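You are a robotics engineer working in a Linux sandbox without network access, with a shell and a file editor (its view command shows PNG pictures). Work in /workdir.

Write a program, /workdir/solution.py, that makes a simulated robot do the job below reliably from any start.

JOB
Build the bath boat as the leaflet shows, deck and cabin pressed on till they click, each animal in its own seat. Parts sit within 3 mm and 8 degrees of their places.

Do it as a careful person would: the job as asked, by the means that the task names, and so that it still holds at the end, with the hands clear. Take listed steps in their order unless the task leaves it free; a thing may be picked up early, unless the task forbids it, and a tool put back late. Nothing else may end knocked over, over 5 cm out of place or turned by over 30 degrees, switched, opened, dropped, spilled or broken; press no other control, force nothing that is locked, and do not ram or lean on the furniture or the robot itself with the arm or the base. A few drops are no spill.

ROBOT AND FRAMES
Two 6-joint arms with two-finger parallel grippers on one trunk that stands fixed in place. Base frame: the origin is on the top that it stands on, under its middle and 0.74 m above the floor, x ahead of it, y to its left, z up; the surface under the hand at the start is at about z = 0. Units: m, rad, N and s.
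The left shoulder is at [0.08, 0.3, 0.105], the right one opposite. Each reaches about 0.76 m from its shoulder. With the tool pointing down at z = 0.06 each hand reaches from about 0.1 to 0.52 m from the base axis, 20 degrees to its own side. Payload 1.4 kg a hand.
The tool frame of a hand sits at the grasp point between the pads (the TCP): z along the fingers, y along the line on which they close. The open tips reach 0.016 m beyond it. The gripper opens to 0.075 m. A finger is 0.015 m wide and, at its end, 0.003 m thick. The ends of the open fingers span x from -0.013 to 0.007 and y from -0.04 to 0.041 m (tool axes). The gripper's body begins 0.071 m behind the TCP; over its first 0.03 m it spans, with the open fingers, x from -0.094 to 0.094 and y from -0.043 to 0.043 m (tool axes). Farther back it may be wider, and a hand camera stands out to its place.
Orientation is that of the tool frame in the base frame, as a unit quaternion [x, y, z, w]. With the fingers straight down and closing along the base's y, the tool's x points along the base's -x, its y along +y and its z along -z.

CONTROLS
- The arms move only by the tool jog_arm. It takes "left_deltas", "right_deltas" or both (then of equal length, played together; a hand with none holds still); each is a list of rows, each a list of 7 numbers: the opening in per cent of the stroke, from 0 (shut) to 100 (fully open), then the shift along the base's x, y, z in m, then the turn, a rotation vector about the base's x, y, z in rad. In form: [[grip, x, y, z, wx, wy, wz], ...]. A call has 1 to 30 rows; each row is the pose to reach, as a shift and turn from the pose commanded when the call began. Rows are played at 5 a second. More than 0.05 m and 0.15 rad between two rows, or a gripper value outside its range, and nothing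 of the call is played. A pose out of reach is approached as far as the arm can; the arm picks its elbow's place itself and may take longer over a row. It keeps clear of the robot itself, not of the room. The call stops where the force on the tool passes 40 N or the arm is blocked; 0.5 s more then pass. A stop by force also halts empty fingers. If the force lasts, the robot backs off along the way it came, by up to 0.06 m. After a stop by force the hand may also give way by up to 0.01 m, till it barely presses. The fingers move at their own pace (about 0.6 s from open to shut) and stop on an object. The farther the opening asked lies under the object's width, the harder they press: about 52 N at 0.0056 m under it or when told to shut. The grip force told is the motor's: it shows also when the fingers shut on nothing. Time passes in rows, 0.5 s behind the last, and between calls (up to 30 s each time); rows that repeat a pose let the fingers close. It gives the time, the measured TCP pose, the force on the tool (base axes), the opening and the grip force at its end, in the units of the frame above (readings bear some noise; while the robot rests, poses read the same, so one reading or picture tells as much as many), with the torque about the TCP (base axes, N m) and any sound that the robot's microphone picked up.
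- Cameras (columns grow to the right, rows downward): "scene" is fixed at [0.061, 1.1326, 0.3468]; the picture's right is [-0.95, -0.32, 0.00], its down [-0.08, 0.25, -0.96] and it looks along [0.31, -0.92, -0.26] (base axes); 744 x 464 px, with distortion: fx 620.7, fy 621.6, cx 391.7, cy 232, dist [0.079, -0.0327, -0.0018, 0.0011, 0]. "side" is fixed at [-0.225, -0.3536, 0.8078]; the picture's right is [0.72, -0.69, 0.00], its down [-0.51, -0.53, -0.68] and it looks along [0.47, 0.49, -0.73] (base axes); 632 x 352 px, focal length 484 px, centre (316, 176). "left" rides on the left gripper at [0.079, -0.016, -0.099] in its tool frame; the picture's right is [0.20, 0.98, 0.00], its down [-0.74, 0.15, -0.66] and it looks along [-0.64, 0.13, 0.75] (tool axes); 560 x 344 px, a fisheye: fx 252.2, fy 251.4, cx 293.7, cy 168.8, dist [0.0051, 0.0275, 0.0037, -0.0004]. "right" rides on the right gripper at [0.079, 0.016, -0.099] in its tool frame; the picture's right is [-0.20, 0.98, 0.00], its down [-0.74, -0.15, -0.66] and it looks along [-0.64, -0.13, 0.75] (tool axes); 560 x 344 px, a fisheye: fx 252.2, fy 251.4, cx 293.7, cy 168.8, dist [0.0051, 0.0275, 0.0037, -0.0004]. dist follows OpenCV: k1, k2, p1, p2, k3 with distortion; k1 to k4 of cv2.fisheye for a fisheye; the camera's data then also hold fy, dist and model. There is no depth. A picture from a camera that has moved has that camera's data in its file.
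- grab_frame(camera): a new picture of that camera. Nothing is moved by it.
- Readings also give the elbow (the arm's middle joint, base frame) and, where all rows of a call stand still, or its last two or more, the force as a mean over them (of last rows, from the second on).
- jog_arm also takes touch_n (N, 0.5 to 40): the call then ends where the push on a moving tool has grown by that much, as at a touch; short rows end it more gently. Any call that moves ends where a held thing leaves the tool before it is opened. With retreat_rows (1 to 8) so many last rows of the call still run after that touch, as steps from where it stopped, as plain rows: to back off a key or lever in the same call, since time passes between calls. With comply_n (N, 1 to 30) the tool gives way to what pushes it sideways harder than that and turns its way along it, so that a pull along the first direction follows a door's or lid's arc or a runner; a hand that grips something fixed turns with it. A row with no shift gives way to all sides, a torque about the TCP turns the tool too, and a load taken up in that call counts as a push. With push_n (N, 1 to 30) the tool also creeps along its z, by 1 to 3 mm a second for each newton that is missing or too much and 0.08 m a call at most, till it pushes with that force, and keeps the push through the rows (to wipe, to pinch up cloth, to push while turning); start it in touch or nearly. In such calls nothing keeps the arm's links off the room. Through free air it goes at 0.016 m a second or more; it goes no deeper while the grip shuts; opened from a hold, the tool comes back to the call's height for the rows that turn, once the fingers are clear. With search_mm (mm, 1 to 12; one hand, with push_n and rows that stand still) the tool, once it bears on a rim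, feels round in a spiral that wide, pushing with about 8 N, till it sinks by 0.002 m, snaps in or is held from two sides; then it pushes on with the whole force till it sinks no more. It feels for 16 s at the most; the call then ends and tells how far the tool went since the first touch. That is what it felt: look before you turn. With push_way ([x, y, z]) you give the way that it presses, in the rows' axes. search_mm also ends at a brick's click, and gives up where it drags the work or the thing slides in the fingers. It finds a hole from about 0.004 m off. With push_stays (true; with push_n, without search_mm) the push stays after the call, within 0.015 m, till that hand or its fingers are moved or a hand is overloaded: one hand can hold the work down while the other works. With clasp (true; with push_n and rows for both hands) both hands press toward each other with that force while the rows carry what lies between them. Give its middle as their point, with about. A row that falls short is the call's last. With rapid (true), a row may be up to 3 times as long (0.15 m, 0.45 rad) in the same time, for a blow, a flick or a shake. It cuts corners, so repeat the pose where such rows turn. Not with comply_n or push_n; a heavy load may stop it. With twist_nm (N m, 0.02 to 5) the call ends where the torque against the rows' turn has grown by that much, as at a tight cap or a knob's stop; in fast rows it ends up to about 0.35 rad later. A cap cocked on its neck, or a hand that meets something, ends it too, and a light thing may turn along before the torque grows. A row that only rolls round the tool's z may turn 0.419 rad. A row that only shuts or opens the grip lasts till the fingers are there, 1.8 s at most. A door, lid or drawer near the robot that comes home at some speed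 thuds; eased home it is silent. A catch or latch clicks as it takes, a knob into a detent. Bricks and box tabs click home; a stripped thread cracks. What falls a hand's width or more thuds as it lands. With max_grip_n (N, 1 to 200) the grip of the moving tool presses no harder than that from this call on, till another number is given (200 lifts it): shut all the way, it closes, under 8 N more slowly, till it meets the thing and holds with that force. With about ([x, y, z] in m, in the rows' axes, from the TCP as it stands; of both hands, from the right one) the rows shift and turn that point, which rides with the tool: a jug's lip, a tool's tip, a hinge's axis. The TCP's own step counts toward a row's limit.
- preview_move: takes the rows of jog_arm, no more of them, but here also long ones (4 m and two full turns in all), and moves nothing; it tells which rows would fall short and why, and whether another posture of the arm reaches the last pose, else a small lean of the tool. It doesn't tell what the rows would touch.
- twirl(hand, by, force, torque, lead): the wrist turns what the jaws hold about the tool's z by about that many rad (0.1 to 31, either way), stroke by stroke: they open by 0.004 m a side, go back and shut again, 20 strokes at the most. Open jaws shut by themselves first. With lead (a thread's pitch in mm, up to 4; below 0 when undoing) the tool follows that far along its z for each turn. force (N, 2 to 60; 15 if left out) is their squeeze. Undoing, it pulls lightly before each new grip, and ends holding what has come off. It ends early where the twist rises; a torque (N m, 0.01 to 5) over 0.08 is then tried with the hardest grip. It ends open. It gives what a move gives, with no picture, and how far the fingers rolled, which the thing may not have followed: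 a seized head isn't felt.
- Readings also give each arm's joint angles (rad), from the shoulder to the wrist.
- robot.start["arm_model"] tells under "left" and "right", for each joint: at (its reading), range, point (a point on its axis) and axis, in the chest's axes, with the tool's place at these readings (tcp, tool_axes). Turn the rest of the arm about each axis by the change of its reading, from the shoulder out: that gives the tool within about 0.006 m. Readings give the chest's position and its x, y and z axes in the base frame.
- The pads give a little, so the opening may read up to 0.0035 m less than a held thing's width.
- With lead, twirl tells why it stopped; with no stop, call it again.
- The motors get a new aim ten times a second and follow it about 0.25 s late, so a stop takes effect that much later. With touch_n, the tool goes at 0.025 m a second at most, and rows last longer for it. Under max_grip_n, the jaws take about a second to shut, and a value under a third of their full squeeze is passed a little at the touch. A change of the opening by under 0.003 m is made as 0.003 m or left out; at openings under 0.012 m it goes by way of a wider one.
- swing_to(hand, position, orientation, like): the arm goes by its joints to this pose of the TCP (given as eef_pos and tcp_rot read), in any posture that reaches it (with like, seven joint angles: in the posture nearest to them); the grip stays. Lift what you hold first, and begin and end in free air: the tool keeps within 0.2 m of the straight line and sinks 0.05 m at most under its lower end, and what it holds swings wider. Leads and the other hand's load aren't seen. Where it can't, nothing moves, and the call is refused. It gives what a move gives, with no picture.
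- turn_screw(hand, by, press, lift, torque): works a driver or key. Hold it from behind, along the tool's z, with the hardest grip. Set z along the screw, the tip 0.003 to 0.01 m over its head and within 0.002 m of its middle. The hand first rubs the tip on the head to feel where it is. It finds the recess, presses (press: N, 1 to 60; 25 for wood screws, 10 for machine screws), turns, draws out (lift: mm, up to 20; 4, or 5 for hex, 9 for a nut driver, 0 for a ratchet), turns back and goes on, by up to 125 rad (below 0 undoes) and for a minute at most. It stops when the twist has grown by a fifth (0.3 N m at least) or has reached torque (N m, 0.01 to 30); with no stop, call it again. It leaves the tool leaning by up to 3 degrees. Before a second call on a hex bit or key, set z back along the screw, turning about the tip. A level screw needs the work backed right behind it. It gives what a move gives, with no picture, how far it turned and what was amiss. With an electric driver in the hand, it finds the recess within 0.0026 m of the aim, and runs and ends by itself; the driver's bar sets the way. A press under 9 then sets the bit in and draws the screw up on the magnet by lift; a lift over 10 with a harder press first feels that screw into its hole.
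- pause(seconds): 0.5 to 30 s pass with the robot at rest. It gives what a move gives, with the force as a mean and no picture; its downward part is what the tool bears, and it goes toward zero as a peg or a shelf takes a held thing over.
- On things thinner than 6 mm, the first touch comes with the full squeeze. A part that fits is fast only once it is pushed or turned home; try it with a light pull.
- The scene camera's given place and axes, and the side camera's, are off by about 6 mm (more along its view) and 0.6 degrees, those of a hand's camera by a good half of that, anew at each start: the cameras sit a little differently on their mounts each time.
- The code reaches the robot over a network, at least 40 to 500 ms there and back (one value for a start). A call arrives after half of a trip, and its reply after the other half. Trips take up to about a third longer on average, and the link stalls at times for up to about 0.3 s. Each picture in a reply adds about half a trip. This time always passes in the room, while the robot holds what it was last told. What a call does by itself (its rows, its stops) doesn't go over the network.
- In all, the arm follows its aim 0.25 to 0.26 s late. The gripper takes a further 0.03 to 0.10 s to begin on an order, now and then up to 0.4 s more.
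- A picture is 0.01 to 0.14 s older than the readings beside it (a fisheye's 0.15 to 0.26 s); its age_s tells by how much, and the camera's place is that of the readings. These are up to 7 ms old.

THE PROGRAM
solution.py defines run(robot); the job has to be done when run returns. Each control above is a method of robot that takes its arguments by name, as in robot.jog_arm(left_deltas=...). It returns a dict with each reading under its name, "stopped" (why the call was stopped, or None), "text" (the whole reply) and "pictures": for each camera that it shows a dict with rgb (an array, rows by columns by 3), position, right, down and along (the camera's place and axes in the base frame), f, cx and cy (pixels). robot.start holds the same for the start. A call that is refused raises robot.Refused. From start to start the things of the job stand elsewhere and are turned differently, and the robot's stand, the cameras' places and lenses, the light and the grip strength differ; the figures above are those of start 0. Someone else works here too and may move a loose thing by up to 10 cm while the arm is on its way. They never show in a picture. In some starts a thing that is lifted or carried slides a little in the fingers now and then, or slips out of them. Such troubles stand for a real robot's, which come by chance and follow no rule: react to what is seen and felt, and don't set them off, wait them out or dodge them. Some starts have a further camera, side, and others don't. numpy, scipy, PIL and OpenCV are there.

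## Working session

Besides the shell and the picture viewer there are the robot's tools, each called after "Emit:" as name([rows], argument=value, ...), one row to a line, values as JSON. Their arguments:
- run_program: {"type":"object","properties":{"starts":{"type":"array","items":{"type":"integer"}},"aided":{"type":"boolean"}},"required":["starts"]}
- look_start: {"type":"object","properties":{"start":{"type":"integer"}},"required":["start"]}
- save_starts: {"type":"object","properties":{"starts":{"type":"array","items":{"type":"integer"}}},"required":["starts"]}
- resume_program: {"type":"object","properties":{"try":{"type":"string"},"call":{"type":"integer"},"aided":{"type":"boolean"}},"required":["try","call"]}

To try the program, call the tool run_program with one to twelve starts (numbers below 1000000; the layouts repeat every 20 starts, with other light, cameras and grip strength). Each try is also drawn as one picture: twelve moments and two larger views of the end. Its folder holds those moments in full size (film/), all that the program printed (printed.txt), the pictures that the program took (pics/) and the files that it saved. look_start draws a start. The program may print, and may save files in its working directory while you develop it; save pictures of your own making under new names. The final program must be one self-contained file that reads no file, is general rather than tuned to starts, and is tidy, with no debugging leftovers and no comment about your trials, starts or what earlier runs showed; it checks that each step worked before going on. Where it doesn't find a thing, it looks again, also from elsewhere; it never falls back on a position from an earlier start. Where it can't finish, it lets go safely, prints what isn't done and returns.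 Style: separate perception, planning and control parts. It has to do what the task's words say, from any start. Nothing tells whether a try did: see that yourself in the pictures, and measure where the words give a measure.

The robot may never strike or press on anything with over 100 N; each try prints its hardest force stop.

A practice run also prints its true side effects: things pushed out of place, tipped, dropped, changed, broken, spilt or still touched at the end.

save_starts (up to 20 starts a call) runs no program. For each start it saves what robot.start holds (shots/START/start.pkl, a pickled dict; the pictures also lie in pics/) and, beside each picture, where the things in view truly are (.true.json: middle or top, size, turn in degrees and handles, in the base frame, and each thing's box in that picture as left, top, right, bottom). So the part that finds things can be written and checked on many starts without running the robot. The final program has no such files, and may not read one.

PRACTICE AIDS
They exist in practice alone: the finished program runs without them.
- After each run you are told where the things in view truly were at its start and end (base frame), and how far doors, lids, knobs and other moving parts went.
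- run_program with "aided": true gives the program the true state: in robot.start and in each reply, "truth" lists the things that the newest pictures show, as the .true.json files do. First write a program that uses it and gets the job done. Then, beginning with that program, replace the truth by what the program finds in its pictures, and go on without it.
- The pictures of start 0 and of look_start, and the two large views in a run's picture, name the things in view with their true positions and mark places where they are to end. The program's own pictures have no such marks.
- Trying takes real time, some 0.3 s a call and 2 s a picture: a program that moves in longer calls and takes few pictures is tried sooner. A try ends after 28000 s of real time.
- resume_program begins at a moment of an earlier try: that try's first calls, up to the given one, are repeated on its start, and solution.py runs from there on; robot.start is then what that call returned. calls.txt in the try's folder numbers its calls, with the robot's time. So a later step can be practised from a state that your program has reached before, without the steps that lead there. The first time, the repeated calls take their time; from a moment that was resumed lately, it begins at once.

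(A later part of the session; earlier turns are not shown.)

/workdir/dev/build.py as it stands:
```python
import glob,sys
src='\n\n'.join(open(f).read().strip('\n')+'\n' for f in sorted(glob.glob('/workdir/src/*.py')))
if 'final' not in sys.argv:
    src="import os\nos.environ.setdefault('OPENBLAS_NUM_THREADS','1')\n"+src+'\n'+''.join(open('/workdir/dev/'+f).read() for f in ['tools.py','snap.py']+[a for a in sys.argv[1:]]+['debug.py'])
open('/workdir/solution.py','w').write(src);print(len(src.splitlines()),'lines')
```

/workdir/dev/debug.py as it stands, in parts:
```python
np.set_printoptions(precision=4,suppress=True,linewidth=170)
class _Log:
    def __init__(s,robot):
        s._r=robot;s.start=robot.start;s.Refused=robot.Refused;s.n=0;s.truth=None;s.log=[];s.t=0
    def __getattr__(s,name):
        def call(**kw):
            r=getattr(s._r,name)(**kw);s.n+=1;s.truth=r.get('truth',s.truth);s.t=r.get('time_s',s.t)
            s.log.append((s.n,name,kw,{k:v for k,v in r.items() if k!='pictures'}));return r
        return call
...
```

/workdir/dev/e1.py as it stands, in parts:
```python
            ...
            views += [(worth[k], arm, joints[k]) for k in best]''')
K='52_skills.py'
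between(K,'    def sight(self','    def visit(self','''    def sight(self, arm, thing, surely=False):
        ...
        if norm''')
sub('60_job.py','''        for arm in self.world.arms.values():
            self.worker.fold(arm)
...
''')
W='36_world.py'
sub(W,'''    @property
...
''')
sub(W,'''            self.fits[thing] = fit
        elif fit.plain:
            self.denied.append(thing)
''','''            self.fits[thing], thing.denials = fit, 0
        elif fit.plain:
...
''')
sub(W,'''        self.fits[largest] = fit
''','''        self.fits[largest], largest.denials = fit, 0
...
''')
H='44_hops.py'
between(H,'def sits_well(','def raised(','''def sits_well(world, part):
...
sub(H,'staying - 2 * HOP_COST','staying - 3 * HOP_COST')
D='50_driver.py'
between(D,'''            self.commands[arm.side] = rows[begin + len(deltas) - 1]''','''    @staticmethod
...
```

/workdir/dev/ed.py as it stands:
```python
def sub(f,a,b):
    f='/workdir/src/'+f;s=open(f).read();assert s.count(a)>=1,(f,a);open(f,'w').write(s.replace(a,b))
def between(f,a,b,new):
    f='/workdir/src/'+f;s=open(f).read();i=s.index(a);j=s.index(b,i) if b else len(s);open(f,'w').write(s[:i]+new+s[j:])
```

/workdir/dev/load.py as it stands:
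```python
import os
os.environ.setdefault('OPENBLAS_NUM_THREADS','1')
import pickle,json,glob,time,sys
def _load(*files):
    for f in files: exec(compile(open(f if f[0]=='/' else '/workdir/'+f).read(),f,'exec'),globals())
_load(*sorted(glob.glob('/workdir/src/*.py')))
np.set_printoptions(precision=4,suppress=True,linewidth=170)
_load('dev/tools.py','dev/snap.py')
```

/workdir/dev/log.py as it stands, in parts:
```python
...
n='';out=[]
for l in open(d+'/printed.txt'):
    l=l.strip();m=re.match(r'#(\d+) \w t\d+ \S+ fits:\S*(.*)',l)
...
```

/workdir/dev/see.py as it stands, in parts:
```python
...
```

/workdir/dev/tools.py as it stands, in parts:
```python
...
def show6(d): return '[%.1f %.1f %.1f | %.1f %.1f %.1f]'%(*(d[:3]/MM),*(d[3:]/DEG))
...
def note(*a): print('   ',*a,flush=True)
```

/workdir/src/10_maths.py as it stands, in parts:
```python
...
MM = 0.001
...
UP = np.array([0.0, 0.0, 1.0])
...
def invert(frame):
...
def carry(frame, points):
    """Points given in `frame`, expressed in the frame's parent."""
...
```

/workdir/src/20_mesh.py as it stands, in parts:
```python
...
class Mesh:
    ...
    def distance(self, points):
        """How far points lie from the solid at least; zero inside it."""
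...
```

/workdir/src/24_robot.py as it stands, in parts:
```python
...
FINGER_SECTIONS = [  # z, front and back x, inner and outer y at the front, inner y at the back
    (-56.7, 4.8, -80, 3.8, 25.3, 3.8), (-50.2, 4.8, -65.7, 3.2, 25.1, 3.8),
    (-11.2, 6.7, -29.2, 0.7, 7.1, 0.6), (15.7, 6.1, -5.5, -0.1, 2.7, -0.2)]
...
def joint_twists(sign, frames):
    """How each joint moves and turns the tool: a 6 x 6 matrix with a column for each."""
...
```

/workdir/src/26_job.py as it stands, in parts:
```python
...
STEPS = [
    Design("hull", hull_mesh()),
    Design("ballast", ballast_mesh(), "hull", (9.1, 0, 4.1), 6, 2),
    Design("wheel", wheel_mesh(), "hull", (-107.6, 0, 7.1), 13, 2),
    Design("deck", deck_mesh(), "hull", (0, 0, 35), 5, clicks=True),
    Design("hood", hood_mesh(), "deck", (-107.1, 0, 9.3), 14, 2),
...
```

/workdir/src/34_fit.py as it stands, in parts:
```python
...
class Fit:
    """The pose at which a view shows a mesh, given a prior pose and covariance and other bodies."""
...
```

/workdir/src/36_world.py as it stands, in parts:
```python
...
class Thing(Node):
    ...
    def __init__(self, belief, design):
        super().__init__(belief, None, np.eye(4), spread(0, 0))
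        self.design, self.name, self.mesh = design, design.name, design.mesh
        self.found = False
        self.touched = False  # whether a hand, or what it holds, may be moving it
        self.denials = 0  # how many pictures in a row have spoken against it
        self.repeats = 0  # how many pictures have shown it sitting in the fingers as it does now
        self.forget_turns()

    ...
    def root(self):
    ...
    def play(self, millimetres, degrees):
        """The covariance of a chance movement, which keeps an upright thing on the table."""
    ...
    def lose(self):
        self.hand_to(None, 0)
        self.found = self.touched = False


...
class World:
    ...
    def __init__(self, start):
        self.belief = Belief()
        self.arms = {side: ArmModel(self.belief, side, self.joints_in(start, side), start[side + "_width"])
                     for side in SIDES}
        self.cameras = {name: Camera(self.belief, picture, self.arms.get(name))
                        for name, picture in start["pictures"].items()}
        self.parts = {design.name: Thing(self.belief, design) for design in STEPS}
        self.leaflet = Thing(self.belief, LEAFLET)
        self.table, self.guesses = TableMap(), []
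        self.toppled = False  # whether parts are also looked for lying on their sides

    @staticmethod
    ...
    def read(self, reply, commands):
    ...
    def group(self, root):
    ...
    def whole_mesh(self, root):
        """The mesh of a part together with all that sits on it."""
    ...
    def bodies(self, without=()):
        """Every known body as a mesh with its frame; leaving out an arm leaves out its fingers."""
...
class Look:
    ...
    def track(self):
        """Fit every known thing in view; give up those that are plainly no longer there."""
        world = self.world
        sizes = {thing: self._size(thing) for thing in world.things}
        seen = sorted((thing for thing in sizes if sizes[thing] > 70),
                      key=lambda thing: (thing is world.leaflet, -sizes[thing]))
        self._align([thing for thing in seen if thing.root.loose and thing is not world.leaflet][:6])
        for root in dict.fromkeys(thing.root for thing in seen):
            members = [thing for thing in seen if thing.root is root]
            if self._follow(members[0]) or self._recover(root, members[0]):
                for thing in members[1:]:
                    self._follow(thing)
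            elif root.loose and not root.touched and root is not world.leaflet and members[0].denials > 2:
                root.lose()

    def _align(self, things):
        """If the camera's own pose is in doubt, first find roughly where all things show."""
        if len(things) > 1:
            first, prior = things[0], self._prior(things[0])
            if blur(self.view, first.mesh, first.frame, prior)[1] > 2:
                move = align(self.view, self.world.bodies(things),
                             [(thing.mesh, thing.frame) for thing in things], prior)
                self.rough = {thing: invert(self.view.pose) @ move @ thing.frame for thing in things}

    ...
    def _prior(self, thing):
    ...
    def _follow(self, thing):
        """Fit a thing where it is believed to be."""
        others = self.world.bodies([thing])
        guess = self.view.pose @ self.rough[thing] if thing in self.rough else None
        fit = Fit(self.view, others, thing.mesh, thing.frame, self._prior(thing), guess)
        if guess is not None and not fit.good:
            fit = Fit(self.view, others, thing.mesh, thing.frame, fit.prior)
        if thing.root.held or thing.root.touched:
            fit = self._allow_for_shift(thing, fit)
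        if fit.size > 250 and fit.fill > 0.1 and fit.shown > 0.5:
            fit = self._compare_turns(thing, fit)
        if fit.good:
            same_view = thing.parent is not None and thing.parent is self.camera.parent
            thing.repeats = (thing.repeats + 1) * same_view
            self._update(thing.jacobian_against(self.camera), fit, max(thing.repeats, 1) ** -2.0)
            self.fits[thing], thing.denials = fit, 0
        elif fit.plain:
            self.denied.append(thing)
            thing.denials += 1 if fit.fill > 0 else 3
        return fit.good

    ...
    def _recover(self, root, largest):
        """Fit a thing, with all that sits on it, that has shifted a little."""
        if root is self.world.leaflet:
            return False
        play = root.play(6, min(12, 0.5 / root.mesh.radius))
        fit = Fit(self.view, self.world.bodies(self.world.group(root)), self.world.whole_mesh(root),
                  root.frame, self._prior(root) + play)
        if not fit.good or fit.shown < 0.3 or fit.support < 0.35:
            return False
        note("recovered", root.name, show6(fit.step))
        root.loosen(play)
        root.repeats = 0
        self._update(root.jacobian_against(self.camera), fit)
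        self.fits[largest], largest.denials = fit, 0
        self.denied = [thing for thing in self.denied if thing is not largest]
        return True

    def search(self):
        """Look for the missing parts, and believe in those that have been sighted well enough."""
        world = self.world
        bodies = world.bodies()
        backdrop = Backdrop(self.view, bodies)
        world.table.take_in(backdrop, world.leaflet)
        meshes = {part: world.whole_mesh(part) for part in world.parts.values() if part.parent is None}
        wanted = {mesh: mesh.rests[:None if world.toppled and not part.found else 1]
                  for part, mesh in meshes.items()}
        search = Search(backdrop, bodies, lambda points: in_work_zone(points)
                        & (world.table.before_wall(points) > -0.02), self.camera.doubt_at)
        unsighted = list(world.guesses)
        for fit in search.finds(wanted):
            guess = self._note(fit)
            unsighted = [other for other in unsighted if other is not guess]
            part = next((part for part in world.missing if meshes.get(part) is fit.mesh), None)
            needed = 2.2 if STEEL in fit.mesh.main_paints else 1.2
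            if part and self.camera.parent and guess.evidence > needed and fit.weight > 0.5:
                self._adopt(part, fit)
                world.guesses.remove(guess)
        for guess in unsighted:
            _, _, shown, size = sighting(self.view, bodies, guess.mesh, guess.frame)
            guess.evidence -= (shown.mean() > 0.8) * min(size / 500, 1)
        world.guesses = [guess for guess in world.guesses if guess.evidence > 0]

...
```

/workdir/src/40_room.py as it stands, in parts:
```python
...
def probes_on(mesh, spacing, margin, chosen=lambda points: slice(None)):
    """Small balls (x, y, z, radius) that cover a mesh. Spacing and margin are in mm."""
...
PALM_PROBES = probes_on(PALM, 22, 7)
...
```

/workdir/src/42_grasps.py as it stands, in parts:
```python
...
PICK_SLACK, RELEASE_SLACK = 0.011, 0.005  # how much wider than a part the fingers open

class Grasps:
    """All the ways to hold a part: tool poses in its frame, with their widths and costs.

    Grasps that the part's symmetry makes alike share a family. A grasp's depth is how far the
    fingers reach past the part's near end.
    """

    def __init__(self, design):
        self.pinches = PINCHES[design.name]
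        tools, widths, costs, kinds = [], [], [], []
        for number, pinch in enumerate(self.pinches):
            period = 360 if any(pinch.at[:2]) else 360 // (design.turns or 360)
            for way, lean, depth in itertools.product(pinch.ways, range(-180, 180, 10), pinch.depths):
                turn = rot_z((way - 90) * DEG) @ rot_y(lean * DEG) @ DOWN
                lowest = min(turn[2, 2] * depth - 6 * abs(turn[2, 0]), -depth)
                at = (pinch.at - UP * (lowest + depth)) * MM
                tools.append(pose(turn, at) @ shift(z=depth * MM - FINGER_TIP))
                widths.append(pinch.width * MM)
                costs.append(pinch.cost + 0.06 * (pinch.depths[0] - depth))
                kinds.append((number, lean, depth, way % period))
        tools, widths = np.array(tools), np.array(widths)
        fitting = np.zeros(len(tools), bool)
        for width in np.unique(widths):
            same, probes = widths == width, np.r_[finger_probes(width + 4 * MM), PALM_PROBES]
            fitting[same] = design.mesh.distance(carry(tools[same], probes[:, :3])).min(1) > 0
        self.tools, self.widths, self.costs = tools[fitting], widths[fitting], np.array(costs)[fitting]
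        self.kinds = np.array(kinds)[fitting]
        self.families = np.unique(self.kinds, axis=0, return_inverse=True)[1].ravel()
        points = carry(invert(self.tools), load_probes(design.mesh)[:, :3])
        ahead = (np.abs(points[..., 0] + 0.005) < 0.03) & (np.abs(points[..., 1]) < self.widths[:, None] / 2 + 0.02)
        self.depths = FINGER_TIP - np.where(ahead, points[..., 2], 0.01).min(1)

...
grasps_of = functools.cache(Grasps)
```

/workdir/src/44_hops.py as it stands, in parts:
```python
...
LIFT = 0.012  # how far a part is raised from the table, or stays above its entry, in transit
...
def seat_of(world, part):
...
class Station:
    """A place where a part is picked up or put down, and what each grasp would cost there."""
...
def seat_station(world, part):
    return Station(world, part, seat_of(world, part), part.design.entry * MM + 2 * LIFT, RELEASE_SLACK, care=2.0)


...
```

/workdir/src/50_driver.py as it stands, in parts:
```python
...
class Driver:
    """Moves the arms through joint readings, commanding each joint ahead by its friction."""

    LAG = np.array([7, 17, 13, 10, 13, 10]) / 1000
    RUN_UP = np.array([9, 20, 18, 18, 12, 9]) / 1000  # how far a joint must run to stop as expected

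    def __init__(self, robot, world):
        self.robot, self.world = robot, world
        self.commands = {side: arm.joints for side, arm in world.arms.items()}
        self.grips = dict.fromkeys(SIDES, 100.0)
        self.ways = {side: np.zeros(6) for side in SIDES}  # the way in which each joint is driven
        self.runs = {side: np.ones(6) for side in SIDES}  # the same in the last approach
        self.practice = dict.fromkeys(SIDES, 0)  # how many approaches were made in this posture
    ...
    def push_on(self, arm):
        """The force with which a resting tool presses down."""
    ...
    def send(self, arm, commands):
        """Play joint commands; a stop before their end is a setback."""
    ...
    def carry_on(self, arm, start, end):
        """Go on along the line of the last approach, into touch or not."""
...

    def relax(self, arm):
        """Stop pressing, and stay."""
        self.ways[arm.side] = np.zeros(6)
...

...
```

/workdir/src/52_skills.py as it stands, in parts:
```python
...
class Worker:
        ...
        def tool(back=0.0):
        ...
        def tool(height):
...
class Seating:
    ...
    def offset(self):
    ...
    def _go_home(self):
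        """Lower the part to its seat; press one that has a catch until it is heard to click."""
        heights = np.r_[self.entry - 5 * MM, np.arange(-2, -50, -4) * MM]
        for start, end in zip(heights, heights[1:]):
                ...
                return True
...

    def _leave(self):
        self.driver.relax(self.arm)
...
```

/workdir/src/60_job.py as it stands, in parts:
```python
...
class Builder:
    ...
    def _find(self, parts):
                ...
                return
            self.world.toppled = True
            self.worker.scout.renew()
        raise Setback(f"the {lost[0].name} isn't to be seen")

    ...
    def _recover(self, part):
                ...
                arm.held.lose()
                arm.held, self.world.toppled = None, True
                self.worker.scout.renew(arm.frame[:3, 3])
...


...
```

```bash
cd /workdir/dev; cat > /tmp/e.py <<'E'
import sys;sys.path.insert(0,'/workdir/dev')
from ed import *
sub('42_grasps.py','''class Grasps:
    """All''','''def in_fingers_way(points, width):
    """Which points, in the tool's frame, the fingers would sweep over as they close to `width`."""
    x, y, z = np.moveaxis(points / MM, -1, 0)
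    levels, *columns = np.transpose(FINGER_SECTIONS)
    front, back, inner, outer, _ = (np.interp(z, levels, column) for column in columns)
    aside, margin = np.abs(y) - width / MM / 2, np.clip(0.2 * (levels[-1] - z) - 1, 0, 4)
    return ((z < levels[-1]) & (x > back - margin) & (x < front + margin)
            & (aside > inner + 2) & (aside < outer + PICK_SLACK / MM / 2 + margin))


class Grasps:
    """All''')
between('42_grasps.py','''        fitting = np.zeros(len(tools), bool)''','''        self.tools, self.widths''','''        skin = probes_on(design.mesh, 2.5, 0)[:, :3]
        fitting = design.mesh.distance(carry(tools, PALM_PROBES[:, :3])).min(1) > 0
        for k in np.flatnonzero(fitting):
            fitting[k] = not in_fingers_way(carry(invert(tools[k]), skin), widths[k]).any()
''')
sub('50_driver.py','''    def relax(self, arm):''','''    def press(self, arm, point, force):
        """Bear straight down through a point, commanding each joint ahead by its share of the load."""
        load = -force * UP
        torques = np.r_[load, np.cross(point - arm.links[6, :3, 3], load)] @ joint_twists(arm.sign, arm.links)
        lead = torques / self.STIFFNESS
        goal = arm.joints + lead + np.clip(lead, -self.LAG, self.LAG)
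        self.send(arm, [*np.linspace(self.commands[arm.side], goal, 4)[1:], goal, goal])

    def relax(self, arm):''')
sub('50_driver.py','''    RUN_UP =''','''    STIFFNESS = np.array([80, 80, 80, 10, 10, 10])  # N m / rad
    RUN_UP =''')
between('52_skills.py','''        heights = np.r_[self.entry - 5 * MM''','''    def _leave''','''        self.driver.carry_on(self.arm, self.tool(self.entry - 5 * MM), self.tool(-2 * MM))
        note("home", show6(self.offset()), self.driver.push_on(self.arm), self.driver.heard)
        if not self.part.design.clicks:
            return True
        for force in (8, 13, 18, 23, 28, 32):
            self.driver.press(self.arm, seat_of(self.world, self.part)[:3, 3], force)
            note("press", force, show6(self.offset()), self.driver.reply[self.arm.side + "_mean force"], self.driver.reply[self.arm.side + "_wrist_torque"], self.driver.heard)
            if any(sound in self.driver.heard for sound in ("snap", "click")):
                return True
        self.driver.relax(self.arm)
        return False

''')
# denials
between('36_world.py','''            if self._follow(members[0]) or self._recover(root, members[0]):''','''    def _align(self''','''            if self._follow(members[0]) or root is not world.leaflet and self._recover(root, members[0]):
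                root.denials = 0
                for thing in members[1:]:
                    self._follow(thing)
            elif root.loose and not root.touched and root.denials > 2:
                root.lose()

''')
between('36_world.py','''            self.fits[thing], thing.denials = fit, 0''','''        return fit.good''','''            self.fits[thing] = fit
        elif fit.plain:
            self.denied.append(thing)
''')
between('36_world.py','''        if root is self.world.leaflet:
            return False
        play''','''        note("recovered"''','''        play = root.play(6, min(12, 0.5 / root.mesh.radius))
        others, mesh = self.world.bodies(self.world.group(root)), self.world.whole_mesh(root)
        fit = Fit(self.view, others, mesh, root.frame, self._prior(root) + play)
        if not fit.good or fit.shown < 0.3 or fit.support < 0.35:
            if largest in self.denied and (fit.plain or largest is root):
                root.denials += 1 + (fit.size > 2000) + 2 * (fit.fill < 0)
            return False
''')
sub('36_world.py','self.fits[largest], largest.denials = fit, 0','self.fits[largest] = fit')
sub('36_world.py','''        self.found = self.touched = False
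''','''        self.found, self.touched, self.may_lie = False, False, True
''')
sub('36_world.py','''        self.denials = 0  # how''','''        self.may_lie = False  # whether it is also looked for lying on its side
        self.denials = 0  # how''')
sub('36_world.py','''        self.toppled = False  # whether parts are also looked for lying on their sides
''','')
sub('36_world.py','None if world.toppled and not part.found else 1','None if part.may_lie and not part.found else 1')
sub('60_job.py','''            self.world.toppled = True
''','''            for part in lost:
                part.may_lie = True
''')
sub('60_job.py','arm.held, self.world.toppled = None, True','arm.held = None')
E
python3 - <<'E'
from load import *
t=time.time();print({d.name:len(grasps_of(d).tools) for d in STEPS},time.time()-t)
E
python3 /tmp/e.py; python3 - <<'E'
from load import *
t=time.time();print({d.name:len(grasps_of(d).tools) for d in STEPS},time.time()-t)
for d in STEPS:
    g=grasps_of(d);print(d.name,[(n,int(g.kinds[g.kinds[:,0]==n,1].min()),int(g.kinds[g.kinds[:,0]==n,1].max()),int((g.kinds[:,0]==n).sum())) if (g.kinds[:,0]==n).any() else None for n in range(len(g.pinches))])
E
```

```text
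{'hull': 28, 'ballast': 288, 'wheel': 142, 'deck': 937, 'hood': 412, 'cabin': 288, 'roof': 1814, 'aft funnel': 2592, 'fore funnel': 2592, 'mast': 1461, 'lifebuoy': 2592, 'lion': 1496, 'giraffe': 1783, 'fox': 2009} 4.078844308853149
{'hull': 24, 'ballast': 288, 'wheel': 134, 'deck': 752, 'hood': 412, 'cabin': 288, 'roof': 1547, 'aft funnel': 2592, 'fore funnel': 2592, 'mast': 1292, 'lifebuoy': 2592, 'lion': 1441, 'giraffe': 1712, 'fox': 2029} 7.415006399154663
hull [(0, -50, 20, 14), (1, -40, 0, 10)]
ballast [(0, -180, 170, 144), (1, -180, 170, 144)]
wheel [(0, -110, 90, 80), (1, -170, 130, 27), (2, -170, 130, 27)]
deck [(0, -70, 30, 22), (1, -80, 40, 26), (2, -80, 40, 240), (3, -80, 40, 233), (4, -80, 40, 231)]
hood [(0, -180, 170, 144), (1, -180, 170, 134), (2, -180, 170, 134)]
cabin [(0, -180, 170, 144), (1, -180, 170, 144)]
roof [(0, -180, 170, 72), (1, -180, 170, 72), (2, -180, 170, 72), (3, -180, 170, 72), (4, -180, 170, 72), (5, -180, 170, 72), (6, -100, 70, 559), (7, -100, 70, 556)]
aft funnel [(0, -180, 170, 1728), (1, -180, 170, 864)]
fore funnel [(0, -180, 170, 1728), (1, -180, 170, 864)]
mast [(0, -180, 170, 761), (1, -150, 100, 233), (2, -120, 80, 298)]
lifebuoy [(0, -180, 170, 2592)]
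lion [(0, -180, 170, 1241), (1, -180, 170, 200)]
giraffe [(0, -180, 170, 1490), (1, -180, 170, 222)]
fox [(0, -180, 170, 1492), (1, -180, 170, 537)]
```

```bash
cd /workdir/dev; python3 - <<'E'
from ed import *
sub('44_hops.py','''    return Station(world, part, seat_of(world, part), part.design.entry * MM + 2 * LIFT, RELEASE_SLACK, care=2.0)''','''    return Station(world, part, seat_of(world, part), part.design.entry * MM + 2 * LIFT, RELEASE_SLACK,
                   care=6.0 if part.design.clicks else 2.0)''')
s=open('debug.py').read()
s=s.replace("class _Log:","""import builtins
def print(*a,**k):
    with open('notes.txt','a') as f: builtins.print(*a,file=f)
    if str(a[0]).startswith(('Not done','The boat','cpu')): builtins.print(*a)
class _Log:""",1)
open('debug.py','w').write(s)
s=open('log.py').read().replace("for l in open(d+'/printed.txt'):","import os\nfor l in open(d+('/notes.txt' if os.path.exists(d+'/notes.txt') else '/printed.txt')):")
open('log.py','w').write(s)
E
python3 build.py
```

```text
2962 lines
```

Emit:
run_program(starts=[20,22,23,24], aided=true)

```text
start 20: the program ran to its end; ended at 1449 s after 727 calls; force stops 0; side effects: none; picture: runs/015_start20/film.png
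truly, at the start (base frame, m): boat hull middle [0.333, 0.373, 0.02], turned 91.0 degrees; ballast weight middle [0.497, 0.14, 0.008], turned 137.0 degrees; paddle wheel middle [0.303, 0.645, 0.022], turned -134.0 degrees; wheel hood middle [0.299, -0.211, 0.008], turned 70.0 degrees; cabin roof middle [0.13, 0.501, 0.012], turned -113.0 degrees; boat funnel middle [0.415, 0.322, 0.017], turned -146.0 degrees; boat funnel middle [0.244, 0.216, 0.017], turned 137.0 degrees; flag mast middle [0.14, 0.248, 0.034], turned 21.0 degrees; toy lifebuoy middle [0.445, 0.228, 0.005], turned 14.0 degrees; toy lion middle [0.367, 0.022, 0.026], turned 24.0 degrees; toy giraffe middle [0.371, 0.17, 0.035], turned -10.0 degrees; toy fox middle [0.434, -0.014, 0.027], turned 153.0 degrees; boat deck middle [0.476, 0.501, 0.013], turned -92.0 degrees; boat cabin middle [0.462, -0.08, 0.017], turned 89.0 degrees; boat leaflet middle [0.66, 0.348, 0.133], turned -90.0 degrees
truly, at the end (base frame, m): boat hull middle [0.306, 0.032, 0.02], turned 29.0 degrees; paddle wheel middle [0.213, -0.02, 0.03], turned 29.0 degrees; wheel hood middle [0.213, -0.02, 0.053], turned -151.0 degrees; cabin roof middle [0.273, 0.013, 0.085], turned 29.0 degrees; boat funnel middle [0.255, 0.003, 0.102], turned 110.0 degrees; boat funnel middle [0.315, 0.037, 0.056], turned 116.0 degrees; flag mast middle [0.267, 0.01, 0.119], turned 30.0 degrees; toy lifebuoy middle [0.399, 0.084, 0.05], turned -47.0 degrees; toy lion middle [0.362, 0.063, 0.071], turned 31.0 degrees; toy giraffe middle [0.316, 0.063, 0.08], turned 34.0 degrees; toy fox middle [0.338, 0.025, 0.072], turned 24.0 degrees; boat deck middle [0.306, 0.032, 0.048], turned 29.0 degrees; boat cabin middle [0.273, 0.014, 0.062], turned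 29.0 degrees
The boat is built.
cpu 227.054998763 calls 727

start 22: the program ran to its end; ended at 183 s after 68 calls; force stops 0; side effects: none; picture: runs/015_start22/film.png
truly, at the start (base frame, m): boat hull middle [0.404, 0.106, 0.02], turned -137.0 degrees; ballast weight middle [0.405, -0.226, 0.008], turned 57.0 degrees; paddle wheel middle [0.553, 0.272, 0.022], turned -70.0 degrees; wheel hood middle [0.167, -0.088, 0.008], turned -40.0 degrees; cabin roof middle [0.336, 0.412, 0.012], turned 22.0 degrees; boat funnel middle [0.263, 0.24, 0.017], turned -4.0 degrees; boat funnel middle [0.33, -0.263, 0.017], turned -159.0 degrees; flag mast middle [0.344, 0.196, 0.034], turned -164.0 degrees; toy lifebuoy middle [0.383, 0.34, 0.005], turned 139.0 degrees; toy lion middle [0.166, 0.098, 0.026], turned -119.0 degrees; toy giraffe middle [0.207, -0.004, 0.035], turned 135.0 degrees; toy fox middle [0.186, 0.155, 0.027], turned 176.0 degrees; boat deck middle [0.627, 0.15, 0.013], turned -134.0 degrees; boat cabin middle [0.438, -0.062, 0.017], turned 83.0 degrees; boat leaflet middle [0.658, -0.078, 0.133], turned -133.0 degrees
truly, at the end (base frame, m): boat hull middle [0.283, 0.018, 0.02], turned 90.0 degrees; ballast weight middle [0.405, -0.226, 0.008], turned 57.0 degrees; paddle wheel middle [0.553, 0.272, 0.022], turned -70.0 degrees; wheel hood middle [0.167, -0.088, 0.008], turned -40.0 degrees; cabin roof middle [0.336, 0.412, 0.012], turned 22.0 degrees; boat funnel middle [0.263, 0.24, 0.017], turned -4.0 degrees; boat funnel middle [0.33, -0.263, 0.017], turned -159.0 degrees; flag mast middle [0.344, 0.196, 0.034], turned -164.0 degrees; toy lifebuoy middle [0.383, 0.34, 0.005], turned 139.0 degrees; toy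 lion middle [0.166, 0.098, 0.026], turned -119.0 degrees; toy giraffe middle [0.207, -0.004, 0.035], turned 135.0 degrees; toy fox middle [0.186, 0.155, 0.027], turned 176.0 degrees; boat deck middle [0.627, 0.15, 0.013], turned -134.0 degrees; boat cabin middle [0.438, -0.062, 0.017], turned 83.0 degrees
Not done: ballast, wheel, deck, hood, cabin, roof, aft funnel, fore funnel, mast, lifebuoy, lion, giraffe, fox
cpu 51.025879851 calls 68

start 23: the program ran to its end; ended at 109 s after 39 calls; force stops 0; side effects: none; picture: runs/015_start23/film.png
truly, at the start (base frame, m): boat hull middle [0.394, 0.159, 0.02], turned -135.0 degrees; ballast weight middle [0.337, -0.009, 0.008], turned 22.0 degrees; paddle wheel middle [0.412, 0.343, 0.022], turned 143.0 degrees; wheel hood middle [0.216, -0.045, 0.008], turned 22.0 degrees; cabin roof middle [0.303, 0.27, 0.012], turned 108.0 degrees; boat funnel middle [0.464, 0.008, 0.017], turned -88.0 degrees; boat funnel middle [0.421, 0.031, 0.017], turned 15.0 degrees; flag mast middle [0.217, 0.111, 0.034], turned -112.0 degrees; toy lifebuoy middle [0.589, 0.392, 0.005], turned -26.0 degrees; toy lion middle [0.029, -0.161, 0.026], turned -112.0 degrees; toy giraffe middle [0.288, -0.158, 0.035], turned -113.0 degrees; toy fox middle [0.23, 0.232, 0.027], turned -176.0 degrees; boat deck middle [0.613, 0.209, 0.013], turned -135.0 degrees; boat cabin middle [0.125, 0.1, 0.017], turned 1.0 degrees; boat leaflet middle [0.601, -0.033, 0.133], turned -135.0 degrees
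truly, at the end (base frame, m): boat hull middle [0.394, 0.159, 0.02], turned -135.0 degrees; ballast weight middle [0.337, -0.009, 0.008], turned 22.0 degrees; paddle wheel middle [0.412, 0.343, 0.022], turned 143.0 degrees; wheel hood middle [0.216, -0.045, 0.008], turned 22.0 degrees; cabin roof middle [0.303, 0.27, 0.012], turned 108.0 degrees; boat funnel middle [0.464, 0.008, 0.017], turned -88.0 degrees; boat funnel middle [0.421, 0.031, 0.017], turned 15.0 degrees; flag mast middle [0.217, 0.111, 0.034], turned -112.0 degrees; toy lifebuoy middle [0.589, 0.392, 0.005], turned -26.0 degrees; toy lion middle [0.029, -0.161, 0.026], turned -112.0 degrees; toy giraffe middle [0.288, -0.158, 0.035], turned -113.0 degrees; toy fox middle [0.23, 0.232, 0.027], turned -176.0 degrees; boat deck middle [0.613, 0.209, 0.013], turned -135.0 degrees; boat cabin middle [0.125, 0.1, 0.017], turned 1.0 degrees
Not done: ballast, wheel, deck, hood, cabin, roof, aft funnel, fore funnel, mast, lifebuoy, lion, giraffe, fox
cpu 52.319663952 calls 39

start 24: the program ran to its end; ended at 7018 s after 2340 calls; force stops 0; side effects: boat deck on the floor; picture: runs/015_start24/film.png
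truly, at the start (base frame, m): boat hull middle [0.377, 0.138, 0.02], turned -131.0 degrees; ballast weight middle [0.254, 0.252, 0.008], turned -139.0 degrees; paddle wheel middle [0.537, 0.391, 0.022], turned -84.0 degrees; wheel hood middle [0.204, 0.028, 0.008], turned 59.0 degrees; cabin roof middle [0.344, 0.403, 0.012], turned 134.0 degrees; boat funnel middle [0.263, 0.189, 0.017], turned 62.0 degrees; boat funnel middle [0.105, -0.124, 0.017], turned 48.0 degrees; flag mast middle [0.447, 0.308, 0.034], turned -141.0 degrees; toy lifebuoy middle [0.37, 0.322, 0.005], turned 106.0 degrees; toy lion middle [0.311, -0.195, 0.026], turned -113.0 degrees; toy giraffe middle [0.087, 0.108, 0.035], turned 62.0 degrees; toy fox middle [0.257, -0.132, 0.027], turned -19.0 degrees; boat deck middle [0.613, 0.209, 0.013], turned -135.0 degrees; boat cabin middle [0.29, -0.062, 0.017], turned -153.0 degrees; boat leaflet middle [0.612, -0.02, 0.133], turned -135.0 degrees
truly, at the end (base frame, m): boat hull middle [0.197, 0.556, 0.02], turned 179.0 degrees; paddle wheel middle [0.304, 0.554, 0.03], turned -1.0 degrees; wheel hood middle [0.204, 0.028, 0.008], turned 59.0 degrees; cabin roof middle [0.344, 0.403, 0.012], turned 134.0 degrees; boat funnel middle [0.263, 0.189, 0.017], turned 62.0 degrees; boat funnel middle [0.105, -0.124, 0.017], turned 48.0 degrees; flag mast middle [0.447, 0.308, 0.034], turned -141.0 degrees; toy lifebuoy middle [0.37, 0.322, 0.005], turned 106.0 degrees; toy lion middle [0.311, -0.195, 0.026], turned -113.0 degrees; toy giraffe middle [0.087, 0.108, 0.035], turned 62.0 degrees; toy fox middle [0.257, -0.132, 0.027], turned -19.0 degrees; boat deck middle [-0.099, 0.622, -0.727], turned 29.0 degrees; boat cabin middle [0.29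, -0.062, 0.017], turned -153.0 degrees
Not done: deck, hood, cabin, roof, aft funnel, fore funnel, mast, lifebuoy, lion, giraffe, fox
cpu 1559.162485492 calls 2340
```

```bash
cd /workdir/dev; python3 log.py 015_start20 'overrun|pick error|turn |hover|width|in hand' | cut -c1-700; echo; python3 log.py 015_start22 | cut -c1-400 | head -8; echo;  python3 log.py 015_start23 | cut -c1-400 | head -8
```

```text
berth 26.0 600 [12.2 12.2 12.3]
#14 == hull l w24 tilt0 r0.27 c0.2 via(0.26,0.08); put [1.3 -0.6 1.3 | -0.1 -0.3 -0.0] 3.01
#32 == ballast l w17 tilt20 r0.45 c1.2; enter [1.0 0.6 -5.4 | -0.0 -0.4 0.0] 1.64; home [0.9 0.2 0.5 | -0.0 -0.4 0.1] 4.06; seated True [0.5 0.3 0.2 | -0.0 0.3 0.2]
#60 == wheel l w42 tilt10 r0.41 c0.2; enter [0.0 -0.3 -4.8 | -0.2 -0.0 -0.1] 1.23; home [0.4 0.2 0.4 | -0.1 -0.1 0.0] 4.24; seated True [0.1 0.2 0.2 | 0.2 -0.0 0.2]
#88 == deck l w39 tilt10 r0.46 c0.4
#108 At the deck: the hull isn't seen where it was.
#108 == deck l w39 tilt10 r0.29 c0.7
#112 At the deck: the hull isn't seen where it was.
#112 == deck l w39 tilt10 r0.29 c1.1
#116 At the deck: the hull isn't seen where it was.
#116 == deck l w39 tilt10 r0.29 c1.5
#120 At the deck: the hull isn't seen where it was.
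#120 == deck l w39 tilt10 r0.29 c1.9
#124 At the deck: the hull isn't seen where it was.
#124 == deck l w39 tilt10 r0.29 c2.3
#128 At the deck: the hull isn't seen where it was.
#128 == deck l w39 tilt10 r0.29 c2.5 via(0.02,0.62); put [0.8 -1.5 1.4 | -0.2 -0.1 -0.0] 4.27
#139 == deck l w52 tilt0 r0.35 c0.5; shift deck 166.8 0.36 0.47 [-0.1 -0.4 -4.0 | -1.2 -1.8 0.2]; enter [-0.1 0.0 -2.5 | -0.0 -0.4 0.1] 2.96; home [-0.2 -0.0 2.3 | -0.0 -0.3 0.2] 4.96; press 8 [-1.8 0.3 1.4 | -0.0 -0.1 0.1] [-0.07, 1.26, 9.02]; press 13 [-2.5 0.2 0.6 | -0.0 -0.0 0.1] [0.92, 0.09, 15.4]; press 18 [-2.7 0.1 -0.0 | 0.1 0.1 0.1] [0.7, 0.21, 19.48]; press 23 [-2.8 -0.2 -1.6 | 0.1 0.1 0.2] [1.35, 1.69, 23.9] [0.39, -0.27, 0.02] snap; seated True [-0.5 0.2 1.5 | -0.1 -0.2 0.1]
#170 == hood r w52 tilt0 r0.25 c0.3; enter [0.5 0.2 -4.5 | -0.1 0.3 0.1] 1.48; home [0.2 0.6 0.7 | -0.0 0.1 0.1] 5.43; seated True [0.4 0.7 1.0 | -0.3 0.2 -0.2]
#203 == cabin r w48 tilt10 r0.45 c0.3; enter [0.9 0.1 -5.0 | 0.2 0.0 0.1] 1.51; home [0.8 0.3 1.3 | -0.2 -0.0 0.1] 7.02; press 8 [0.5 1.1 0.1 | -0.3 0.2 0.2] [-1.06, -1.66, 9.47]; press 13 [0.1 0.8 -0.7 | -0.4 0.3 0.2] [0.0, -1.06, 15.17]; press 18 [-0.4 1.6 -2.3 | -0.4 0.5 0.3] [-0.57, -1.64, 19.43] [0.36, -0.2, -0.01] snap; seated True [0.6 -0.0 0.0 | -0.0 -0.3 -0.1]
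#234 == roof l w54 tilt0 r0.22 c0.1; recovered roof [2.9 -4.9 -0.1 | 0.1 -0.1 -1.3]; enter [-0.0 0.4 -4.1 | 0.1 0.1 0.0] 1.79; home [0.2 0.7 1.1 | 0.1 0.1 0.0] 4.14; seated True [-0.2 0.5 1.2 | 0.4 -0.3 -0.1]
#261 == aft funnel l w18 tilt10 r0.35 c0.1; enter [0.2 -0.7 -3.9 | -0.4 0.0 0.0] 1.59; home [-0.0 -0.9 0.7 | -0.5 0.1 0.0] 2.81; seated True [-0.2 -1.0 0.1 | 0.4 0.5 -0.0]
#288 == fore funnel l w18 tilt10 r0.19 c0.1; #291 DENIED deck; #293 DENIED deck; enter [0.0 -0.2 -5.1 | -0.3 0.1 0.1] 1.58; home [0.3 -0.4 0.8 | -0.7 0.3 0.1] 3.06; seated True [0.1 -0.4 0.2 | 0.4 0.2 0.0]
#314 == mast l w18 tilt20 r0.09 c1.2; #338 DENIED aft funnel,fore funnel; #340 DENIED fore funnel; #343 DENIED aft funnel,fore funnel; enter [-7.4 -0.5 6.7 | -0.8 2.7 0.0] 12.51; #345 DENIED aft funnel; #347 DENIED aft funnel; #357 DENIED fore funnel; enter [0.3 0.5 -8.3 | 0.7 -0.2 -0.0] 1.6; home [-2.0 0.0 1.3 | 0.3 0.4 -0.0] 7.38; #362 DENIED fore funnel; seated True [-0.8 0.2 1.2 | 0.4 -0.0 -0.4]
#362 == lifebuoy l w32 tilt0 r0.38 c0.2; #374 DENIED fore funnel; #376 DENIED fore funnel; #378 DENIED fore funnel; #380 DENIED fore funnel; #383 DENIED fore funnel; enter [-0.5 -0.1 -3.4 | -0.0 -0.0 -0.2] 3.64; home [-0.4 0.3 -0.5 | 0.1 0.1 -0.1] 4.8; #388 DENIED fore funnel; seated True [-0.3 -0.5 -0.3 | 0.3 0.7 -0.0]
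#388 == lion l w24 tilt10 r0.41 c0.2; #391 DENIED fore funnel; #393 DENIED fore funnel; #400 DENIED fore funnel; #402 DENIED fore funnel; shift lion 39.9 0.48 0.5 [-2.8 2.0 0.5 | 2.7 4.0 -0.4]; #404 DENIED fore funnel; shift lion 24.2 0.41 0.44 [2.4 -1.6 0.3 | -2.7 -4.2 -0.1]; #406 DENIED fore funnel; shift lion 29.1 0.47 0.48 [-2.8 1.8 0.0 | 3.0 4.6 -0.2]; #408 DENIED fore funnel; shift lion 32.5 0.42 0.47 [2.8 -2.0 0.2 | -3.2 -4.5 -0.1]; #410 DENIED fore funnel; #413 DENIED fore funnel; enter [-0.1 -0.2 -5.5 | 0.0 0.1 -0.0] 1.67; home [-0.3 -0.7 0.1 | 0.1 0.2 0.1] 4.06; #418 DENIED fore funnel; seated True [-0.1 -0.5 0.4 | 0.3 -0.1 -0.6]
#418 == giraffe l w24 tilt0 r0.32 c0.3; #421 DENIED fore funnel; #423 DENIED fore funnel; #430 DENIED fore funnel; #432 DENIED fore funnel; #434 DENIED fore funnel; #436 DENIED fore funnel; shift giraffe 7.8 0.35 0.38 [-1.5 -1.4 0.3 | -1.3 1.0 0.5]; #438 DENIED fore funnel; #440 DENIED fore funnel; #443 DENIED fore funnel; enter [-1.6 3.3 1.2 | 0.5 0.1 -0.1] 10.37; #445 DENIED fore funnel; #447 DENIED fore funnel; #450 DENIED fore funnel; enter [-0.3 3.1 1.2 | 0.1 0.1 0.3] 9.16; #456 DENIED fore funnel; #460 DENIED fore funnel; #462 DENIED fore funnel; #465 DENIED fore funnel; enter [0.0 2.5 1.2 | 0.1 0.1 0.3] 10.37; #467 DENIED fore funnel; #469 DENIED fore funnel; #471 DENIED fore funnel; 
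#545 At the giraffe: the giraffe doesn't go in.
#545 == giraffe l w24 tilt3 r0.30 c0.7; #551 DENIED fore funnel; #553 DENIED fore funnel; #555 DENIED fore funnel; #560 DENIED fore funnel; enter [-1.3 0.9 1.1 | -0.3 0.3 -0.1] 9.61; #562 DENIED fore funnel; #566 DENIED fore funnel; #568 DENIED fore funnel; shift giraffe 6.4 0.33 0.37 [-1.6 -1.1 0.3 | -1.0 1.1 1.9]; #571 DENIED fore funnel; enter [0.8 0.1 0.8 | -0.1 0.1 -0.0] 10.59; #574 DENIED fore funnel; #575 DENIED fore funnel; recovered hull [0.8 -1.4 -0.2 | 0.1 0.2 -0.7]; #579 DENIED fore funnel; enter [-0.5 1.0 1.1 | 0.0 0.1 -0.0] 10.15; #584 DENIED fore funnel; #586 DENIED fore funnel; enter [-0.5 0.6 1.2 | -0.2 0.0 0.1] 11.08; recovered hull [1.6 0.2 0.8 | 0.3 0.3 -1.0]; #591 DENIED
#659 At the giraffe: the giraffe doesn't go in.
#659 == giraffe l w24 tilt3 r0.35 c2.6 via(0.23,0.38); put [3.7 2.0 2.1 | 0.2 -0.5 -0.2] 9.89
#671 == giraffe l w24 tilt0 r0.18 c0.6; #683 DENIED fore funnel; #685 DENIED fore funnel; #687 DENIED fore funnel; #690 DENIED fore funnel; enter [0.1 0.6 -2.7 | -0.0 0.1 -0.1] 3.81; home [0.1 -0.2 2.7 | -0.2 0.0 0.0] 5.63; #695 DENIED fore funnel; seated True [-0.4 0.1 1.2 | 0.0 -0.0 4.2]
#695 == fox r w24 tilt20 r0.47 c3.2; recovered hull [1.0 -2.9 -0.0 | 0.7 -0.2 0.0]; #700 DENIED fore funnel; #712 DENIED fore funnel; #714 DENIED fore funnel; recovered hull [1.7 -0.8 0.5 | 0.2 0.1 -0.0]; #716 DENIED fore funnel; #718 DENIED fore funnel; #721 DENIED fore funnel; enter [0.6 -0.8 -3.0 | -0.3 -0.0 -0.1] 1.23; home [0.9 -1.0 0.1 | -0.4 -0.1 -0.1] 1.42; #726 DENIED fore funnel; seated True [0.2 -0.5 -0.2 | 0.2 -0.3 -3.0]; The boat is built.; cpu 227.054998763 calls 727

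berth 24.1 600 [15.5 17.2 17.7]
#22 == hull l w24 tilt10 r0.40 c0.2 via(0.29,0.02); width 0.0241 0.0245; in hand [0.1 0.1 0.2 | 0.1 -0.2 0.0]; put [0.6 -1.5 -0.1 | -0.1 -0.1 0.1] 1.26
#41 == ballast NONE
#41 At the ballast: no grasp is in reach.
#41 == ballast NONE
#41 At the ballast: no grasp is in reach.
#41 == ballast NONE
#41 At the ballast: no grasp is in reach.

berth 16.1 600 [12.  12.1 12.1]
#13 == hull NONE
#13 == ballast NONE
#13 At the ballast: no grasp is in reach.
#13 == ballast NONE
#13 At the ballast: no grasp is in reach.
#13 == ballast NONE
#13 At the ballast: no grasp is in reach.
```

```bash
cd /workdir/dev; python3 log.py 015_start24 'overrun|pick error|turn |hover|width|in hand' | cut -c1-420 | head -24; python3 see.py 015_start20 - 108 330 333 336 338 343 s1.2 c3 2>&1 | tail -1; ls ../runs/015_start20/snap | awk -F_ '$1>314 && $1<345' | tr '\n' ' '
```

```text
berth 48.8 600 [20.2 20.5 20.7]
#4 == hull l w24 tilt0 r0.36 c0.1 via(0.20,0.56); put [-0.3 0.1 0.9 | 0.0 0.2 0.1] 3.83
#23 == ballast l w17 tilt0 r0.21 c0.3; enter [-0.3 0.5 -4.3 | -0.2 -0.1 0.1] 0.61; home [-0.2 0.3 0.2 | -0.1 -0.2 0.2] 2.1; seated True [-0.5 0.4 -0.1 | 0.1 -1.6 0.0]
#47 == wheel l w12 tilt40 r0.46 c4.3 via(0.41,0.20); #57 DENIED wheel; shift wheel 10.4 0.53 0.54 [3.5 0.4 0.1 | -0.5 0.3 0.2]; put [4.7 -1.8 1.1 | -0.1 -1.2 0.3] 2.57
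#68 == wheel l w42 tilt0 r0.37 c0.1; enter [0.2 0.4 -6.7 | -0.0 -0.0 -0.2] 1.3; home [0.7 0.7 0.6 | -0.0 -0.0 -0.2] 3.34; seated True [0.7 0.9 0.7 | 0.3 0.3 -0.0]
#94 == deck l w52 tilt40 r0.59 c3.9 via(-0.10,0.62); put [0.1 0.5 -2.5 | -0.1 0.1 0.1] 1.29; #113 DENIED deck
#113 == deck l w39 tilt0 r0.36 c0.1; #119 DENIED deck LOST deck
#119 At the deck: the deck isn't seen where it was.; recovered cabin [5.5 11.5 -2.6 | -0.6 0.1 -0.5]
#337 At the deck: the deck isn't to be seen.; #346 DENIED hull
#561 At the deck: the deck isn't to be seen.
#772 At the deck: the deck isn't to be seen.
#1007 At the deck: the deck isn't to be seen.
#1232 At the deck: the deck isn't to be seen.
#1447 At the deck: the deck isn't to be seen.
#1447 At the deck: the left arm fell short.
#1669 At the deck: the deck isn't to be seen.
#1886 At the deck: the deck isn't to be seen.
#2112 At the deck: the deck isn't to be seen.; #2203 DENIED cabin
#2336 At the deck: the deck isn't to be seen.; Not done: deck, hood, cabin, roof, aft funnel, fore funnel, mast, lifebuoy, lion, giraffe, fox; cpu 1559.162485492 calls 2340
IndexError: list index out of range
318_left.pkl 320_left.pkl 322_left.pkl 325_left.pkl 328_left.pkl 330_left.pkl 332_left.pkl 334_left.pkl 336_left.pkl 338_left.pkl 340_left.pkl 343_left.pkl 
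```

```bash
cd /workdir/dev; python3 see.py 015_start20 - 108 332 334 336 338 343 s1.2 c3 2>&1 | tail -1; cp v/a.png v/b.png; python3 see.py 015_start24 - 3 107 113 119 s1.2 c2 2>&1 | tail -1;  ls ../runs/015_start24/snap | awk -F_ '$1<120' | sort -n | tr '\n' ' ' | sed 's/_left.pkl//g'; sed -n '/== mast/,/enter/p' ../runs/015_start20/notes.txt | grep -v overrun | cut -c1-150
```

```text
IndexError: list index out of range
000 000_right.pkl 000_scene.pkl 000_side.pkl 002 004_right.pkl 008 010 012 015 017 023 026 028 030 033 035 037 039 042 047 051 053 055 057 060 062 068 072 074 076 079 082 084 086 089 094 097 099 101 104 107 113 117 119     == mast l w18 tilt20 r0.09 c1.2
    #318 l t625 0.5s fits:dec4,cab5,roo5,fun7,mas4,lio6,gir4,fox4
    #320 l t629 0.3s fits:dec4,hul3,cab5,roo4,fun7,mas4,lio5,fox5
    pick error [0.2 1.7 75.3 | 0.4 0.9 0.2]
    #322 l t634 0.4s fits:hul5,dec5,mas4
    pick error [0.9 1.4 2.3 | 0.5 0.5 0.3]
    #325 l t642 0.1s fits:dec5,hul5,mas5,gir7
    pick error [0.5 0.5 0.5 | 0.3 0.3 0.2]
    width 0.0162 0.0176
    #328 l t646 0.3s fits:dec4,hul3,cab5,roo5,fun7,mas6,lio5,fox4
    in hand [-0.9 -0.1 -1.2 | 0.3 0.4 -0.5]
    #330 l t650 0.4s fits:hoo6,dec5,roo3,fun4,fun4,mas5,lio6,fox4,lea3
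    #332 l t653 0.4s fits:hoo6,dec5,roo3,fun4,fun4,mas5,lio6,fox4,lea4
    #334 l t658 0.3s fits:hoo6,dec5,roo3,fun3,mas4,lio6,fox4
    hover [-3.8 -0.0 11.5 | -0.0 1.8 -0.3] [0.2 0.2 0.4 | 0.3 0.3 0.3]
    #336 l t662 0.3s fits:hoo6,dec5,fun3,mas4,lio6,fox4
    hover [-3.8 -1.9 11.4 | -0.8 1.6 -0.1] [0.2 0.2 0.4 | 0.3 0.3 0.3]
    #338 l t667 0.2s fits:hoo6,dec5,roo3,mas4,lio6,fox4 DENIED aft funnel,fore funnel
    hover [-5.4 -1.9 11.4 | -1.0 2.0 -0.1] [0.2 0.2 0.4 | 0.3 0.3 0.3]
    #340 l t672 0.2s fits:hoo6,dec5,fun3,mas4,lio6,fox4 DENIED fore funnel
    hover [-4.8 -1.8 11.1 | -1.0 2.0 -0.2] [0.2 0.2 0.4 | 0.3 0.3 0.3]
    #343 l t678 0.3s fits:hoo6,dec5,roo3,mas4,lio6,fox4 DENIED aft funnel,fore funnel
    enter [-7.4 -0.5 6.7 | -0.8 2.7 0.0] 12.51
```

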